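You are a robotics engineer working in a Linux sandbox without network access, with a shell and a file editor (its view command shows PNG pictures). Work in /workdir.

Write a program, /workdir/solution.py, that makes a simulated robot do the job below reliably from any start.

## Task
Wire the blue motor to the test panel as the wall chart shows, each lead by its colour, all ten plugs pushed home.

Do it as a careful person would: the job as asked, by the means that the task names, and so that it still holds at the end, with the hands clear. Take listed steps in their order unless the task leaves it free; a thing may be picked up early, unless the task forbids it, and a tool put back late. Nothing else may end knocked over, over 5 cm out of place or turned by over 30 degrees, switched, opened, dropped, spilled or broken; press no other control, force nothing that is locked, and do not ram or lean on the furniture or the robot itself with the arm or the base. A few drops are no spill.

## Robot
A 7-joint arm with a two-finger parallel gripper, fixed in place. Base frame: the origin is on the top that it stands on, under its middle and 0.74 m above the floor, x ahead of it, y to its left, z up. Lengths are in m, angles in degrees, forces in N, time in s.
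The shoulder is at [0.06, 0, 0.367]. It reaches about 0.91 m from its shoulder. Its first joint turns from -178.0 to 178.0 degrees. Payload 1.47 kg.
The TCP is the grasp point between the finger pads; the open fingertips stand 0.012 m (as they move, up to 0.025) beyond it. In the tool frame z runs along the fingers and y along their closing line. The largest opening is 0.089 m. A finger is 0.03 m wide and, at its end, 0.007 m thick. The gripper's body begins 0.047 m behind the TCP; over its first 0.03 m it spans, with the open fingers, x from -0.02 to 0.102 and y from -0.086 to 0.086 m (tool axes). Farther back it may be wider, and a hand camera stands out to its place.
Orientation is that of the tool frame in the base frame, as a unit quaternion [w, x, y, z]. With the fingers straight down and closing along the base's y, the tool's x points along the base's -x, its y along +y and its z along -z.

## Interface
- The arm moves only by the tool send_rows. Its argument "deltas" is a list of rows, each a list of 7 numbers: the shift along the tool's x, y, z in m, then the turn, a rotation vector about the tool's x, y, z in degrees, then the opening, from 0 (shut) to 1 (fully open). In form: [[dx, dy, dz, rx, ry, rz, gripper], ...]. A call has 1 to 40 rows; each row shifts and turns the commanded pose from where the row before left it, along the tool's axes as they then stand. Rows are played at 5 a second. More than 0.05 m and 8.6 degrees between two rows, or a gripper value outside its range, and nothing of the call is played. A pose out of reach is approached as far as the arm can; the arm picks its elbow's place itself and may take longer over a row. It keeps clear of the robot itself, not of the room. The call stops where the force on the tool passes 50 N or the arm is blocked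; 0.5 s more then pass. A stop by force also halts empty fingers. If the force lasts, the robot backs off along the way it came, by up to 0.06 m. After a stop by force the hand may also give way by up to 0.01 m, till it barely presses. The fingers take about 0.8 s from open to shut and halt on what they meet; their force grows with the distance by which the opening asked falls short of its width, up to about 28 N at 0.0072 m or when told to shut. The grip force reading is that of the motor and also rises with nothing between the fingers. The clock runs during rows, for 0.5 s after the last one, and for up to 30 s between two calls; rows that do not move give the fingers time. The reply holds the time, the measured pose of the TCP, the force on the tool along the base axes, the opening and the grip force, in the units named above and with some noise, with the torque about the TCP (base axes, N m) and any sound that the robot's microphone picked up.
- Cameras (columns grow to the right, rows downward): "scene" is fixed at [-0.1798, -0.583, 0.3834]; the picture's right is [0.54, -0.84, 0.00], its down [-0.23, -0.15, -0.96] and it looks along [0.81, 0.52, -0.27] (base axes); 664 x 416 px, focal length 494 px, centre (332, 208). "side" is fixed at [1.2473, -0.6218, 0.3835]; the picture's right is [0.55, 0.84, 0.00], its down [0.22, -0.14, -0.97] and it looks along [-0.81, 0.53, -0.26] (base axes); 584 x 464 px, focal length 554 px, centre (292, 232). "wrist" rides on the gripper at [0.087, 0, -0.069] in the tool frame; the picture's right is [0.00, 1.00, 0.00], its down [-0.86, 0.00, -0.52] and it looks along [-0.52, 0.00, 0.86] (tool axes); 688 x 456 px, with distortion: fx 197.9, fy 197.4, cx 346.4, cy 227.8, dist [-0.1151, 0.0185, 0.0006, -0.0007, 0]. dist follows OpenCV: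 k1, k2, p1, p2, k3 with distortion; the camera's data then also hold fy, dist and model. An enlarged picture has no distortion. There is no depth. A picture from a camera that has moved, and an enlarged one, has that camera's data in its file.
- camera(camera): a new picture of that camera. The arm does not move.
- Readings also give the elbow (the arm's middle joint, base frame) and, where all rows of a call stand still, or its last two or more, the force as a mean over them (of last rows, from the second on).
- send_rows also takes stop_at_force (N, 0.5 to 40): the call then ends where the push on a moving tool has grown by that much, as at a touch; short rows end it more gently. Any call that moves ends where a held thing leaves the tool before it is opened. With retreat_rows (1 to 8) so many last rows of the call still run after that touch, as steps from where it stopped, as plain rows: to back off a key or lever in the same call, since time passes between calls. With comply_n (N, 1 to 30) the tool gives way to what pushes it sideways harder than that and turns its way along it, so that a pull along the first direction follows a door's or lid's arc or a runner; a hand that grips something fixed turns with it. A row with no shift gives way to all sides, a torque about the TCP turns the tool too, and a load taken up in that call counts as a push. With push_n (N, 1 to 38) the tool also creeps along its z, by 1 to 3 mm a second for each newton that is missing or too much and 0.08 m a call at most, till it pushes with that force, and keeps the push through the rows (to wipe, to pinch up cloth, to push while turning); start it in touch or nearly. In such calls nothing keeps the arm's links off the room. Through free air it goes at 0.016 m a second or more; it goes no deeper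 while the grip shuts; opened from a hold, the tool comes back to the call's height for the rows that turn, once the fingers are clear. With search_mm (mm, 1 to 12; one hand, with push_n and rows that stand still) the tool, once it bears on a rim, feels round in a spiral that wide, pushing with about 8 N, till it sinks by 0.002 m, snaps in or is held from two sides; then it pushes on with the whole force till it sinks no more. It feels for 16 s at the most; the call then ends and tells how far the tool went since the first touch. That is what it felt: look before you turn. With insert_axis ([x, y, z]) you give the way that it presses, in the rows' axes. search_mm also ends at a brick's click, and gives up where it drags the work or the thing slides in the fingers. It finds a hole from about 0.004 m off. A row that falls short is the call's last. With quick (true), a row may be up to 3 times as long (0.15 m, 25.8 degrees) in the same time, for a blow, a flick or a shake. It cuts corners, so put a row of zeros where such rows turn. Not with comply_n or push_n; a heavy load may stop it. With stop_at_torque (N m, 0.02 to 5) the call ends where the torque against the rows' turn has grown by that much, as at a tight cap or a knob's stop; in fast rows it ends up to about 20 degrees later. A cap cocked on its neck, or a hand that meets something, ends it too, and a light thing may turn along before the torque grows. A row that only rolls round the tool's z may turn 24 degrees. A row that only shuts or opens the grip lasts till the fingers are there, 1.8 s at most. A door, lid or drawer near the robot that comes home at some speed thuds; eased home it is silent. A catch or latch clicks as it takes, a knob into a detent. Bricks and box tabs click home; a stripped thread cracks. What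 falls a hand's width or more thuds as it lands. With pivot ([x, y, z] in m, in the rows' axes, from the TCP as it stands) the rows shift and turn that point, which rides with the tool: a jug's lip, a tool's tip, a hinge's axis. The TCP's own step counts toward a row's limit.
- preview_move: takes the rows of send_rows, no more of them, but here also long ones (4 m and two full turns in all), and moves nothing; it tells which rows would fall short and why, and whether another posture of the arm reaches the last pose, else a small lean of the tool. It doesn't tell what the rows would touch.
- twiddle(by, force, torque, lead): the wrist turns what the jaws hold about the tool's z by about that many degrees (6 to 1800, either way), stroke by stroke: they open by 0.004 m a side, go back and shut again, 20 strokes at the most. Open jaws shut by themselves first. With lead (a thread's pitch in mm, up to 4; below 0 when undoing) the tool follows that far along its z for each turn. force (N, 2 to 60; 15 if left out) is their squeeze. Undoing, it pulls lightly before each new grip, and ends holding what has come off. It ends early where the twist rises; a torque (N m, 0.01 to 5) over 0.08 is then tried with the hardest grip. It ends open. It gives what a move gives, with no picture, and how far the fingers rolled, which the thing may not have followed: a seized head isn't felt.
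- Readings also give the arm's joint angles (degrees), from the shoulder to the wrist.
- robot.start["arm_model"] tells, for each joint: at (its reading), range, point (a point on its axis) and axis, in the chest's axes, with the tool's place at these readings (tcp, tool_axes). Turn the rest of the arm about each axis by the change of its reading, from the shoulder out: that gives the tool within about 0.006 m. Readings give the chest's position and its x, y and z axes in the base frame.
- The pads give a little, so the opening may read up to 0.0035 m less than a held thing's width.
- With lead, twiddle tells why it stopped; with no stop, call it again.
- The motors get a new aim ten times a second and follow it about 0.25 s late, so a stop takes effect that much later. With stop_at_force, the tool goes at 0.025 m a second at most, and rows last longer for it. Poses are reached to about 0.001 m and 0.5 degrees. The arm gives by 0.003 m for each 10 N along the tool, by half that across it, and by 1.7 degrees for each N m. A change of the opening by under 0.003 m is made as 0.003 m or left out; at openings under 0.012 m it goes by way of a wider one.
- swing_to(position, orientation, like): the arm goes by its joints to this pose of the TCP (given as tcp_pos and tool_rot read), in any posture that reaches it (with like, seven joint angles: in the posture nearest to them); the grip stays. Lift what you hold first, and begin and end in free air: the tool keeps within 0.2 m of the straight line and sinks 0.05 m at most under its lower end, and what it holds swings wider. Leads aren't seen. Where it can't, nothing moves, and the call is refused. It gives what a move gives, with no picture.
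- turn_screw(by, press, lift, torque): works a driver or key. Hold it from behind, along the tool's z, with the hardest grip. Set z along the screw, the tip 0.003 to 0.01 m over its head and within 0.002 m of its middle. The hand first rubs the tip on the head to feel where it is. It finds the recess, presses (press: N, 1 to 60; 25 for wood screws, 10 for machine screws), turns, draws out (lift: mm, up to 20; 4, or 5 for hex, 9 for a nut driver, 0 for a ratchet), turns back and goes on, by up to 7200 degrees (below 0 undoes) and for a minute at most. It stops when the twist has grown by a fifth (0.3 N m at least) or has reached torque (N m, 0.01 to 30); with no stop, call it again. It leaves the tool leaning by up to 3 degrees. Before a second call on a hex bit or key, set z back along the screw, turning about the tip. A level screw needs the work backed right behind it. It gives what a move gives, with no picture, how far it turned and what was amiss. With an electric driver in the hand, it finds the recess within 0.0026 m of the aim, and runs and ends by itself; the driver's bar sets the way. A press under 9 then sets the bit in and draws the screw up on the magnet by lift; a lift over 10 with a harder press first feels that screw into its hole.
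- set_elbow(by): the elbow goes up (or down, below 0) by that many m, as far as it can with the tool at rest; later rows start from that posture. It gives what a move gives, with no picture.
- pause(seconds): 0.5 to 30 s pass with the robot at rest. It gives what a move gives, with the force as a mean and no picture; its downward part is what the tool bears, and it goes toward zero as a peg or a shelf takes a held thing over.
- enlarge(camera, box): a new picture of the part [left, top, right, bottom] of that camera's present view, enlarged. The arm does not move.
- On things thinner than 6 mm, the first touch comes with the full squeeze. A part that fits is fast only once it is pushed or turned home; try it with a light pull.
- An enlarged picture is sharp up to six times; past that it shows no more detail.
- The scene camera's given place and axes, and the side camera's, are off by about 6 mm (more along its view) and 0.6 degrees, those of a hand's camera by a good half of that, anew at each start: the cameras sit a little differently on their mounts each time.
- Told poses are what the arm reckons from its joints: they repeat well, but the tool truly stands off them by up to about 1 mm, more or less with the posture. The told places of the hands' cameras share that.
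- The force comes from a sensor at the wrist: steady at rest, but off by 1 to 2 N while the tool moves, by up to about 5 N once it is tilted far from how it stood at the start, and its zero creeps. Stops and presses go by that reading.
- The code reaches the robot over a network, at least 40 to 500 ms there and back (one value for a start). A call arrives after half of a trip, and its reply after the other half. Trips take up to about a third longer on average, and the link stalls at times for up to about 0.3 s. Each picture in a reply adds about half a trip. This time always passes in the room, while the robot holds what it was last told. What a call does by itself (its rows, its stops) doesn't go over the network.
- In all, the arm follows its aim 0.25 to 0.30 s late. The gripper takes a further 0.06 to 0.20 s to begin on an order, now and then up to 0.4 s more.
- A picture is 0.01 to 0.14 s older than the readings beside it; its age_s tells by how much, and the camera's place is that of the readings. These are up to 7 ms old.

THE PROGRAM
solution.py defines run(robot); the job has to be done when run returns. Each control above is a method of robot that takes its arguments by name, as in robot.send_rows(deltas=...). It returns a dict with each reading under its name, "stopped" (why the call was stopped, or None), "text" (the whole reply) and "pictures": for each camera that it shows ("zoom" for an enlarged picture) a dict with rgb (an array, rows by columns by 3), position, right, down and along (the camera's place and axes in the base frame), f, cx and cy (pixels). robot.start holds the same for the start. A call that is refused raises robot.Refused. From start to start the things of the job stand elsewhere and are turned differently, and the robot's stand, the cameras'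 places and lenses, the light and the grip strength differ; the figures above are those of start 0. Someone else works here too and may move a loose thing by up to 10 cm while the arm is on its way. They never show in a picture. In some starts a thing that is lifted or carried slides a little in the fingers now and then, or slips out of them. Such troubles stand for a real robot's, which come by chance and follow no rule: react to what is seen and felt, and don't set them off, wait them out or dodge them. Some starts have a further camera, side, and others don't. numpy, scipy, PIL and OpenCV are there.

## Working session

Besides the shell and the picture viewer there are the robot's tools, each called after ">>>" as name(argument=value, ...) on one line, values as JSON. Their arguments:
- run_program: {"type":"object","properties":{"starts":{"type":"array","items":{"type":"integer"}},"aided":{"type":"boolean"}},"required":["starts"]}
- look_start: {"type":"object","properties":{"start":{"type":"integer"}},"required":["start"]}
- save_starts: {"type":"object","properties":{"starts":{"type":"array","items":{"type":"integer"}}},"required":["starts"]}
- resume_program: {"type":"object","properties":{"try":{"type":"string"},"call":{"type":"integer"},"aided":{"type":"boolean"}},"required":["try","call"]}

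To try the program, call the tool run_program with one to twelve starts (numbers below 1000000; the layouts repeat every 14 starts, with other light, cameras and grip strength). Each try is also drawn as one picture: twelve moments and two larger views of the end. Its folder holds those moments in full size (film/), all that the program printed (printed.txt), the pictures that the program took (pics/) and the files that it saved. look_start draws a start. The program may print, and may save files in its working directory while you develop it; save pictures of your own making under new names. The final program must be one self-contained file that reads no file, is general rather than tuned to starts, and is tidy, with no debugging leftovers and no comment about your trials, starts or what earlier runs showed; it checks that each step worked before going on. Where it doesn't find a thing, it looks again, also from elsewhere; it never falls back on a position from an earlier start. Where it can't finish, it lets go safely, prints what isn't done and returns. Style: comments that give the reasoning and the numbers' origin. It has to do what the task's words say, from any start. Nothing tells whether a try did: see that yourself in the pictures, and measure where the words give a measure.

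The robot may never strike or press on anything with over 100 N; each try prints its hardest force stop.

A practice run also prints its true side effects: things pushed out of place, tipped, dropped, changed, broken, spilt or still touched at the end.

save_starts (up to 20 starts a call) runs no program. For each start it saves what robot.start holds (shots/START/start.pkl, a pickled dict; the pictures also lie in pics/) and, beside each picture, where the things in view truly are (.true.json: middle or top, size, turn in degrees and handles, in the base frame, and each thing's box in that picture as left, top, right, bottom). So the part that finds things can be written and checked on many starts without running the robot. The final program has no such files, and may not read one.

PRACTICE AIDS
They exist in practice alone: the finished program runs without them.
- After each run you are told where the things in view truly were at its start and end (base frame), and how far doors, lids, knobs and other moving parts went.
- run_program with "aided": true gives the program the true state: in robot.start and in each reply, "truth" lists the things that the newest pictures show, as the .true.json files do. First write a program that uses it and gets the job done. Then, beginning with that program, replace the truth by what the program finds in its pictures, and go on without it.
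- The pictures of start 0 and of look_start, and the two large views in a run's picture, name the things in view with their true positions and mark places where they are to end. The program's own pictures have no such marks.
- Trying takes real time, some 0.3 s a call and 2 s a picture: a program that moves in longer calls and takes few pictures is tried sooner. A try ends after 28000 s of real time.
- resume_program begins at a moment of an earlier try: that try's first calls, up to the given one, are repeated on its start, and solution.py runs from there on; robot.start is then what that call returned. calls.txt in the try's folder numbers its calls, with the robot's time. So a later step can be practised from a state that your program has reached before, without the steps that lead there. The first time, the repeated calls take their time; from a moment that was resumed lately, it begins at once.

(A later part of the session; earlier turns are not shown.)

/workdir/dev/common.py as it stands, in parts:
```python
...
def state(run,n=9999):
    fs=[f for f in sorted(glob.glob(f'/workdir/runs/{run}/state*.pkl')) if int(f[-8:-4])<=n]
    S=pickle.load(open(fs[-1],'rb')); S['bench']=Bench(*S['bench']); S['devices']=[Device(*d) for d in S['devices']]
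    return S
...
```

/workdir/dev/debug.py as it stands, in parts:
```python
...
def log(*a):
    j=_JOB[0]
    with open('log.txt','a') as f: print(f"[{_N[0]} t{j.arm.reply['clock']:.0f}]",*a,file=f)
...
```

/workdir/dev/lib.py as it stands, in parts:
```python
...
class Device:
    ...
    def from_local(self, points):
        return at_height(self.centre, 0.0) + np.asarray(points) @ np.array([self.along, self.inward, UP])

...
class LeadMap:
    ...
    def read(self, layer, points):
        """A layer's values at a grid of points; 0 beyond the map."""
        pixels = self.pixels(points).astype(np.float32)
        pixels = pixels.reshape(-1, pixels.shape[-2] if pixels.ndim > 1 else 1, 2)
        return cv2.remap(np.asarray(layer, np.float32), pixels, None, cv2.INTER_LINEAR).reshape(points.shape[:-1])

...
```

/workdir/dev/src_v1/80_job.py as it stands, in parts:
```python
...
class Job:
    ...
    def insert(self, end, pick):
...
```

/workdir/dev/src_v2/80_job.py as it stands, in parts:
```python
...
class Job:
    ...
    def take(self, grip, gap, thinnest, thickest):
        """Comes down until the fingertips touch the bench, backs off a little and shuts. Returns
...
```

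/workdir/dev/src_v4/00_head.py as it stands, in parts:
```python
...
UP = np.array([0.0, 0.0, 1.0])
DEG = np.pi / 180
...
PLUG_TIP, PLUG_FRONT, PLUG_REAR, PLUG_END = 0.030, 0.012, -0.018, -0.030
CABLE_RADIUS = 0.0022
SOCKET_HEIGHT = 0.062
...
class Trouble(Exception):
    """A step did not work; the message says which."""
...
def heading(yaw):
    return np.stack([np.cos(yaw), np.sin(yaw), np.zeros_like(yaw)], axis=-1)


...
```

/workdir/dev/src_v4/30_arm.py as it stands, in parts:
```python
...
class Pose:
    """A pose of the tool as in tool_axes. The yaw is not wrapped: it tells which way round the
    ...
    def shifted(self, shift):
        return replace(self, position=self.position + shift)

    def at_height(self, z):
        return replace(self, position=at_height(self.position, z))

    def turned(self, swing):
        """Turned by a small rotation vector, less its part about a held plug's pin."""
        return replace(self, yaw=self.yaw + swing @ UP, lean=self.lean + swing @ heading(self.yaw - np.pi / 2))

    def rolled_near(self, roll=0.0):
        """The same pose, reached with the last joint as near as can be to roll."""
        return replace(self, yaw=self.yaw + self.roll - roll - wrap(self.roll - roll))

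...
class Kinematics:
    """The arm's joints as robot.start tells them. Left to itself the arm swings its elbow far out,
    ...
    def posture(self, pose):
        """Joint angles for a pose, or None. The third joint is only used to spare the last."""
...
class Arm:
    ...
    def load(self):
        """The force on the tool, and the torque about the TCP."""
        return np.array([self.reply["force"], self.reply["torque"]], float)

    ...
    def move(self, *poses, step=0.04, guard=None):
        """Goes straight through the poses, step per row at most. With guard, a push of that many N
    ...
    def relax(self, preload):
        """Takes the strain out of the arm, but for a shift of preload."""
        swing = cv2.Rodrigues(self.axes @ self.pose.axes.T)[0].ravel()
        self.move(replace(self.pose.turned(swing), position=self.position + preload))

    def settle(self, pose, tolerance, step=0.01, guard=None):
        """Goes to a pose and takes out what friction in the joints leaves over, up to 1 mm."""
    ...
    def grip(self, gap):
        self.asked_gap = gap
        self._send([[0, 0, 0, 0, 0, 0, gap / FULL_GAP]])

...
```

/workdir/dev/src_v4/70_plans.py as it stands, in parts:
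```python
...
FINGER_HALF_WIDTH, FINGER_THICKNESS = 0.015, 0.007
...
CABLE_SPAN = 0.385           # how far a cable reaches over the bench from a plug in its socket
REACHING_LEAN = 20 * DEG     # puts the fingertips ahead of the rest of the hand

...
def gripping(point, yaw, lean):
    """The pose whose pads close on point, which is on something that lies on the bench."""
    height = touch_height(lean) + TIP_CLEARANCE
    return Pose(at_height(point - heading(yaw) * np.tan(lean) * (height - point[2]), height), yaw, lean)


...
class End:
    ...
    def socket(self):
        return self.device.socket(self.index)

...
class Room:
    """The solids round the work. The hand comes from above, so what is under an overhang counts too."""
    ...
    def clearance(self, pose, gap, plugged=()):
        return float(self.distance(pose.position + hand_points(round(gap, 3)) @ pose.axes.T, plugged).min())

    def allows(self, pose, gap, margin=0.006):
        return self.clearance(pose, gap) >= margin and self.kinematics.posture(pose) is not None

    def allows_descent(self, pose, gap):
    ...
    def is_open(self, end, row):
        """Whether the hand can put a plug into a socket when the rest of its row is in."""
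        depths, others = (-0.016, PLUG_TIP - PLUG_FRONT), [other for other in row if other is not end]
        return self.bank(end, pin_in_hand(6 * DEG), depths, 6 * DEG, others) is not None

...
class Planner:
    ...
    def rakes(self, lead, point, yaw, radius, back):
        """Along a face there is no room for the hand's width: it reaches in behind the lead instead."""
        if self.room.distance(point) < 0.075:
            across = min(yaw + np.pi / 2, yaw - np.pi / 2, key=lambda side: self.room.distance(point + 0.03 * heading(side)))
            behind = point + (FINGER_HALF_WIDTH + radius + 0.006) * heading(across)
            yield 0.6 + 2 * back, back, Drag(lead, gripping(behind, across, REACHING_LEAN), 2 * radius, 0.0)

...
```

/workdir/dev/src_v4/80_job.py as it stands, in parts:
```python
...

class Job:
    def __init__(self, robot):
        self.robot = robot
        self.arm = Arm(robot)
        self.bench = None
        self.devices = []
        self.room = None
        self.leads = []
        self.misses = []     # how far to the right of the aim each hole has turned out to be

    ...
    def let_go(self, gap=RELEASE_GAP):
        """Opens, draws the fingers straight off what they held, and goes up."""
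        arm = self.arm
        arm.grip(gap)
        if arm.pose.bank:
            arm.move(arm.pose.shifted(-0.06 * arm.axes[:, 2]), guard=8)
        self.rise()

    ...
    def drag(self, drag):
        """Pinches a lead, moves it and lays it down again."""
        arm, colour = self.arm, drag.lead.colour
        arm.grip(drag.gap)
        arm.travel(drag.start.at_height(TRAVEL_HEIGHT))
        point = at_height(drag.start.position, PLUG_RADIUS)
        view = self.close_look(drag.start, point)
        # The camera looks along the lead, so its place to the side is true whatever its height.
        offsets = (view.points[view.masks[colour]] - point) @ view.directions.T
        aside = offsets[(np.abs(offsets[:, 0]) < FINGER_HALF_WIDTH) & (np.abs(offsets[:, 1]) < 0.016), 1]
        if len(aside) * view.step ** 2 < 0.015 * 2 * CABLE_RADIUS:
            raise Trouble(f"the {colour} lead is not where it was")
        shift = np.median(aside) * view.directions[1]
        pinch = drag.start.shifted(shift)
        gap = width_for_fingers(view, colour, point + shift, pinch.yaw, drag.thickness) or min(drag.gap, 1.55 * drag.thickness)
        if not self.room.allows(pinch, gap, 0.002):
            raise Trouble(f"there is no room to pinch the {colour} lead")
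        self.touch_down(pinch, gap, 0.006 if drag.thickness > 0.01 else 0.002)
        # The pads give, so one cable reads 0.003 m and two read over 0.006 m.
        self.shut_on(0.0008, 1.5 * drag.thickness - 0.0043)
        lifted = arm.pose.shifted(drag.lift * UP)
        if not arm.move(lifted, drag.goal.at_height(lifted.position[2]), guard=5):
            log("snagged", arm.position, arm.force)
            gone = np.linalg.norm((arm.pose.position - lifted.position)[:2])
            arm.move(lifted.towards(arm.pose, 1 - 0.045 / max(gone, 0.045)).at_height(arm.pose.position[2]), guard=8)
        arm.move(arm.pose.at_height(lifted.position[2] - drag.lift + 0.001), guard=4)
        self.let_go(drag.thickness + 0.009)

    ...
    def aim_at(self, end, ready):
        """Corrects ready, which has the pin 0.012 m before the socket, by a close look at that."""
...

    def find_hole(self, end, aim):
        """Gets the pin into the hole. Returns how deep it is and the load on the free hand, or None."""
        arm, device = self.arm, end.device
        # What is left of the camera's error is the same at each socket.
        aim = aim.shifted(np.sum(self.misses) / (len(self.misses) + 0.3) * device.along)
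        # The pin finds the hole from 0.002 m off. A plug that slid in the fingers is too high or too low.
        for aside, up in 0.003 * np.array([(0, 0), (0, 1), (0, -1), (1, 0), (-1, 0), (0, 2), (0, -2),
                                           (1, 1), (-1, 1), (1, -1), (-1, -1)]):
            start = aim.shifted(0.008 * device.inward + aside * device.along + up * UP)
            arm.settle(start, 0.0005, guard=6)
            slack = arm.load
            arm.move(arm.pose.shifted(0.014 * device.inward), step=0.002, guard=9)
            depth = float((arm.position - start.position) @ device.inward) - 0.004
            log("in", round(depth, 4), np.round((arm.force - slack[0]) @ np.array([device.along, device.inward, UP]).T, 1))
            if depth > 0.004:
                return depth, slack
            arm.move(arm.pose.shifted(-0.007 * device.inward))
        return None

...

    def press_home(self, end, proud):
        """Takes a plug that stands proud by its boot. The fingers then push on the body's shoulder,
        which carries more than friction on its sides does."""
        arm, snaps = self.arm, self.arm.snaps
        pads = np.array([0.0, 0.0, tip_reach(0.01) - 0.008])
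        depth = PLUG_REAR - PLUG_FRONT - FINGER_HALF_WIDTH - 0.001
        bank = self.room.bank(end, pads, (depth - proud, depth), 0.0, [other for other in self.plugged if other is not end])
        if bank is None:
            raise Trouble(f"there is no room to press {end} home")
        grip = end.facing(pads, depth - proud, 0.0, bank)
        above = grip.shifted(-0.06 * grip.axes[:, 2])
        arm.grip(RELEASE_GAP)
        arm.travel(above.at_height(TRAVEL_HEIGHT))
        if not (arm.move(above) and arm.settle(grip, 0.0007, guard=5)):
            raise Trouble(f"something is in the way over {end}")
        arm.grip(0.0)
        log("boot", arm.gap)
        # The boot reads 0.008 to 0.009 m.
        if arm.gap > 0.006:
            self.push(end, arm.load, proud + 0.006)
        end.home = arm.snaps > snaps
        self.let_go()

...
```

```bash
cd /workdir
python3 - <<'EOF'
p='src/30_arm.py'; s=open(p).read()
old=s[s.index("    def turned(self, swing):"):s.index("    def rolled_near")]
new='''    def turned(self, swing, pivot):
        """Turned about pivot by a small rotation vector, less its part about a held plug's pin."""
        return Pose(self.position + np.cross(swing, self.position - pivot), self.yaw + swing @ UP,
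                    self.lean + swing @ heading(self.yaw - np.pi / 2), self.bank)

'''
s=s.replace(old,new)
s=s.replace("self.move(replace(self.pose.turned(swing), position=self.position + preload))","self.move(replace(self.pose, position=self.position + preload).turned(swing, self.position))")
open(p,'w').write(s)

p='src/80_job.py'; s=open(p).read()
old=s[s.index("    def find_hole(self"):s.index("    def press_home")]
new='''    def insert(self, end, aim):
        """Feels for the hole round aim, and pushes the plug in. Returns whether it is in."""
        arm, device = self.arm, end.device
        # What is left of the camera's error is the same at each socket.
        aim = aim.shifted(np.sum(self.misses) / (len(self.misses) + 0.3) * device.along + 0.008 * device.inward)
        for aside, up, pitch in HOLE_SEARCH:
            start = aim.turned(pitch * device.along, end.socket - 0.039 * device.inward)
            start = start.shifted(aside * device.along + up * UP)
            arm.settle(start, 0.0005, guard=6)
            slack = arm.load
            arm.move(arm.pose.shifted(0.014 * device.inward), step=0.002, guard=9)
            depth = float((arm.position - start.position) @ device.inward) - 0.004
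            log("in", round(depth, 4), np.round((arm.force - slack[0]) @ np.array([device.along, device.inward, UP]).T, 1), aside, up, round(pitch / DEG))
            # The catch begins 0.012 m in. A pin that sticks well short of it is askew.
            if depth > 0.004 and self.push(end, slack, PIN_LENGTH + 0.003 - depth, at_least=0.0088 - depth):
                return True
            arm.move(arm.pose.shifted((start.position - arm.pose.position) @ device.inward * device.inward))
        return False

    def plug_in(self, pick):
        """Takes a plug to its socket and pushes it in; if that fails, it goes back the way it came."""
        arm, end = self.arm, pick.end
        pick, lower = self.pick(pick)
        passed, snaps = [], arm.snaps
        for pose in pick.route:
            if not arm.move(pose.shifted(lower * UP), guard=7) or arm.gap < 0.011:
                break
            passed.append(arm.pose)
        else:
            aim = self.aim_at(end, arm.pose)
            end.inserted = self.insert(end, aim)
            end.home = arm.snaps > snaps
            if end.home:
                self.misses.append((arm.position - aim.position) @ end.device.along)
                log("miss", np.round((arm.position - aim.position) @ np.array([end.device.along, end.device.inward, UP]).T, 4))
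        if not end.inserted:
            if arm.gap > 0.0008:
                arm.move(*reversed(passed), pick.grip.shifted(0.002 * UP), guard=10)
            raise Trouble(f"{end} did not get into its socket")
        self.let_go()

    def push(self, end, slack, at_most, at_least=-np.inf):
        """Pushes a plug in, harder by 2 to 6 N a step, until it snaps, the hand has gone at_most or
        the force is more than the 35 N that plugs take. Gives up, and returns False, if 16 N do not
        take the hand at_least so far. slack is the load on the free hand."""
        arm, inward = self.arm, end.device.inward
        start, snaps, steps_since_snap = arm.position, arm.snaps, 0
        trace = []
        for _ in range(40):
            # The arm gives unevenly, and would bear on the pin sideways with up to half of the push,
            # which jams it. So each step yields to the side force and to the torque about the socket,
            # by about as much as the arm itself gives: 0.00025 m per N and 1.2 degrees per N m.
            force, torque = arm.load - slack
            swing = 1.2 * DEG * (torque + np.cross(arm.position - end.socket, force))
            step = 0.0025 * inward + 0.00025 * (force - (force @ inward) * inward)
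            free = arm.move(arm.pose.turned(swing, end.socket).shifted(step), step=0.002)
            pushing, gone = (slack[0] - arm.force) @ inward, (arm.position - start) @ inward
            steps_since_snap += arm.snaps > snaps
            _f, _t = arm.load - slack
            _m = np.array([end.device.along, inward, UP]).T
            log("      step", f"{gone * 1000:.1f}", np.round(-_f @ _m, 1), np.round((_t + np.cross(arm.position - end.socket, _f)) @ _m, 2), round((arm.pose.yaw - end.device.yaw) / DEG % 360, 1), round(arm.pose.lean / DEG, 1), steps_since_snap)
            trace.append(f"{gone * 1000:.1f}:{pushing:.0f}" + "*" * (steps_since_snap == 1))
            if pushing > 16 and gone < at_least and not steps_since_snap:
                log("push JAM", " ".join(trace))
                return False
            # A plug snaps 0.001 m short of the face, so two more steps follow that.
            if not free or pushing > (30 if steps_since_snap else 38) or gone > at_most or steps_since_snap > 2:
                break
        log("push", steps_since_snap, " ".join(trace))
        # It lets go with a few N still on, which does not draw the plug back.
        arm.relax(0.002 * inward)
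        return True

'''
s=s.replace(old,new)
s=s.replace('''class Job:
    def __init__''','''# Where a hole is felt for: to the right, upwards, and with the pin pitched up about the plug's middle.
# The pin finds it from 0.002 m off. A tip that is too low or too high mostly belongs to a plug that
# lay aslant on a cable, and 5 degrees move it by 0.003 m; else the plug has slid in the fingers.
HOLE_SEARCH = np.array([(0, 0, 0), (0, 0, 5), (0, 0, -5), (2.5, 0, 0), (-2.5, 0, 0), (0, 0, 10), (0, 3, 0), (0, -3, 0),
                        (2.5, 0, 5), (-2.5, 0, 5), (2.5, 0, -5), (-2.5, 0, -5), (0, 6, 0)]) * [0.001, 0.001, DEG]


class Job:
    def __init__''')
open(p,'w').write(s)
p='src/00_head.py'; s=open(p).read()
s=s.replace("CABLE_RADIUS = 0.0022","PIN_LENGTH = PLUG_TIP - PLUG_FRONT\nCABLE_RADIUS = 0.0022")
open(p,'w').write(s)
p='src/70_plans.py'; s=open(p).read()
s=s.replace("PLUG_TIP - PLUG_FRONT)","PIN_LENGTH)")
open(p,'w').write(s)
EOF
grep -n "PIN_LENGTH" src/*.py | cut -c1-150; dev/build.sh dev/debug.py; cat dev/t33.py; cat > dev/t42.py <<'EOF'
from common import *
import os
# smallest distance of a cable from the panel's face at which a rake fits, and IK, by lean
for run in ['019_start%d'%s for s in (28,29,30,31,32,47,35,37,38,39,40,41)]:
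    S=state(run,30); st=pickle.load(open(f'/workdir/shots/{run.split("start")[1]}/start.pkl','rb'))
    w,x,y,z=st['tool_rot']; kin=Kinematics(st,np.array(st['tcp_pos']),Rotation.from_quat([x,y,z,w]).as_matrix())
    room=Room(kin,S['devices']); row=[]
    for lean in (20,25,29):
        for d in S['devices']:
            ds=np.arange(0.02,0.07,0.001)
            P=lambda a,dist: gripping(d.from_local([a,-dist+FINGER_HALF_WIDTH+CABLE_RADIUS+0.004,CABLE_RADIUS]),d.yaw,lean*DEG).rolled_near()
            ok=[dist for dist in ds if room.clearance(P(0,dist),0)>0.003]
            row.append(f"{ok[0]*1e3:.0f}:"+''.join(str(int(all(kin.posture(P(a,0.05).at_height(z)) is not None for z in (0.025,0.12,0.24)))) for a in (-0.09,0,0.09)))
        row.append('|')
    print(run,*row)
EOF
cd dev; python3 t42.py
```

```text
src/00_head.py:30:PIN_LENGTH = PLUG_TIP - PLUG_FRONT
src/70_plans.py:130:        depths, others = (-0.016, PIN_LENGTH), [other for other in row if other is not end]
src/70_plans.py:137:        bank = self.bank(end, pin, (-0.012, PIN_LENGTH), grip.lean, plugged)
src/80_job.py:297:            if depth > 0.004 and self.push(end, slack, PIN_LENGTH + 0.003 - depth, at_least=0.0088 - depth):
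from replay import *
run,n=sys.argv[1].split(':'); job,m,pics,n=job_at(run,int(n)); P=Planner(job.room,m,job.leads)
lead=[l for l in job.leads if l.colour==sys.argv[2]][0]
for end in lead.loose:
  for c,back,hold in P.holds(lead,end):
    starts = [replace(hold.start, yaw=hold.start.yaw + flip).rolled_near() for flip in (0.0, np.pi)[:1 + bool(hold.gap)]]
    d=P.drags(lead,end,back,hold)
    print(end,round(c,2),round(back,3),round(hold.gap,3),[(round(job.room.clearance(s,hold.gap)*1000),round(s.roll/DEG),job.room.allows_descent(s,hold.gap)) for s in starts],len(d),round(min([x[0] for x in d],default=99),2))
019_start28 45:111 37:111 | 36:111 36:111 | 35:111 35:111 |
019_start29 45:111 37:111 | 36:111 36:111 | 35:111 35:111 |
019_start30 45:111 37:111 | 36:111 36:111 | 35:111 35:111 |
019_start31 45:111 37:110 | 36:111 36:110 | 35:111 35:110 |
019_start32 45:111 37:111 | 36:111 36:111 | 35:111 35:111 |
019_start47 45:111 37:111 | 36:111 36:111 | 35:111 35:111 |
019_start35 45:111 37:111 | 36:111 36:111 | 35:111 35:111 |
019_start37 45:111 37:111 | 36:111 36:111 | 35:111 35:111 |
019_start38 45:011 37:111 | 36:011 36:111 | 35:011 35:111 |
019_start39 45:111 37:110 | 36:111 36:110 | 35:111 35:110 |
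019_start40 45:111 37:110 | 36:111 36:110 | 35:111 35:110 |
019_start41 45:111 37:111 | 36:111 36:111 | 35:111 35:111 |
```

```bash
cd /workdir && python3 - <<'EOF'
p='src/70_plans.py'; s=open(p).read()
s=s.replace("REACHING_LEAN = 20 * DEG ","REACHING_LEAN = 26 * DEG ")
s=s.replace('''    def allows(self, pose, gap, margin=0.006):
        return self.clearance(pose, gap) >= margin and self.kinematics.posture(pose) is not None
''','''    def allows(self, pose, gap):
        """Shut fingers reach in ahead of the hand, and their size is better known than its."""
        return self.clearance(pose, gap) >= (0.006 if gap else 0.003) and self.kinematics.posture(pose) is not None
''')
s=s.replace("(FINGER_HALF_WIDTH + radius + 0.006) * heading(across)","(FINGER_HALF_WIDTH + radius + 0.005) * heading(across)")
open(p,'w').write(s)
p='src/80_job.py'; s=open(p).read()
s=s.replace("if not self.room.allows(pinch, gap, 0.002):","if self.room.clearance(pinch, gap) < 0.002:")
open(p,'w').write(s)
EOF
grep -n "allows(" src/*.py | cut -c1-140; dev/build.sh dev/debug.py; python3 dev/replay.py 3 520 019_start37:19 019_start37:36 019_start35:19 019_start30:19 019_start39:36 019_start31:19 015_start23:27 015_start21:97 019_start28:20 | tail -9
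```

```text
src/70_plans.py:105:    def allows(self, pose, gap):
src/70_plans.py:111:        return self.allows(pose, gap) and all(self.kinematics.posture(pose.at_height(z)) is not None for z in
src/70_plans.py:116:        return all(self.distance(pose.position + load @ pose.axes.T).min(initial=1) >= 0.01 and self.allows(pose, gap)
019_start37 19 gbykr ('drag', 'yellow', 0.013, 0.024, 0.016, -18) 2.2
019_start37 36 gbykr ('drag', 'green', 0.0044, 0.0, 0.0, 0) 1.1
019_start35 19 gbykr ('drag', 'yellow', 0.013, 0.024, 0.016, -2) 2.2
019_start30 19 bygkr ('drag', 'green', 0.007, 0.018, 0.016, 0) 2.1
019_start39 36 ygbkr ('drag', 'yellow', 0.013, 0.0, 0.0, 0) 1.4Traceback (most recent call last):
  File "/workdir/dev/replay.py", line 19, in <module>
    job,m,pics,n=job_at(run,int(n)); t=time.time()
                 ~~~~~~^^^^^^^^^^^^
  File "/workdir/dev/replay.py", line 6, in job_at
    S=state(run,n); r=R(); r.start=pickle.load(open(f"/workdir/shots/{int(run.split('start')[1])%14}/start.pkl",'rb'))
  File "/workdir/dev/common.py", line 35, in state
    S=pickle.load(open(fs[-1],'rb')); S['bench']=Bench(*S['bench']); S['devices']=[Device(*d) for d in S['devices']]
                       ~~^^^^
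IndexError: list index out of range
```

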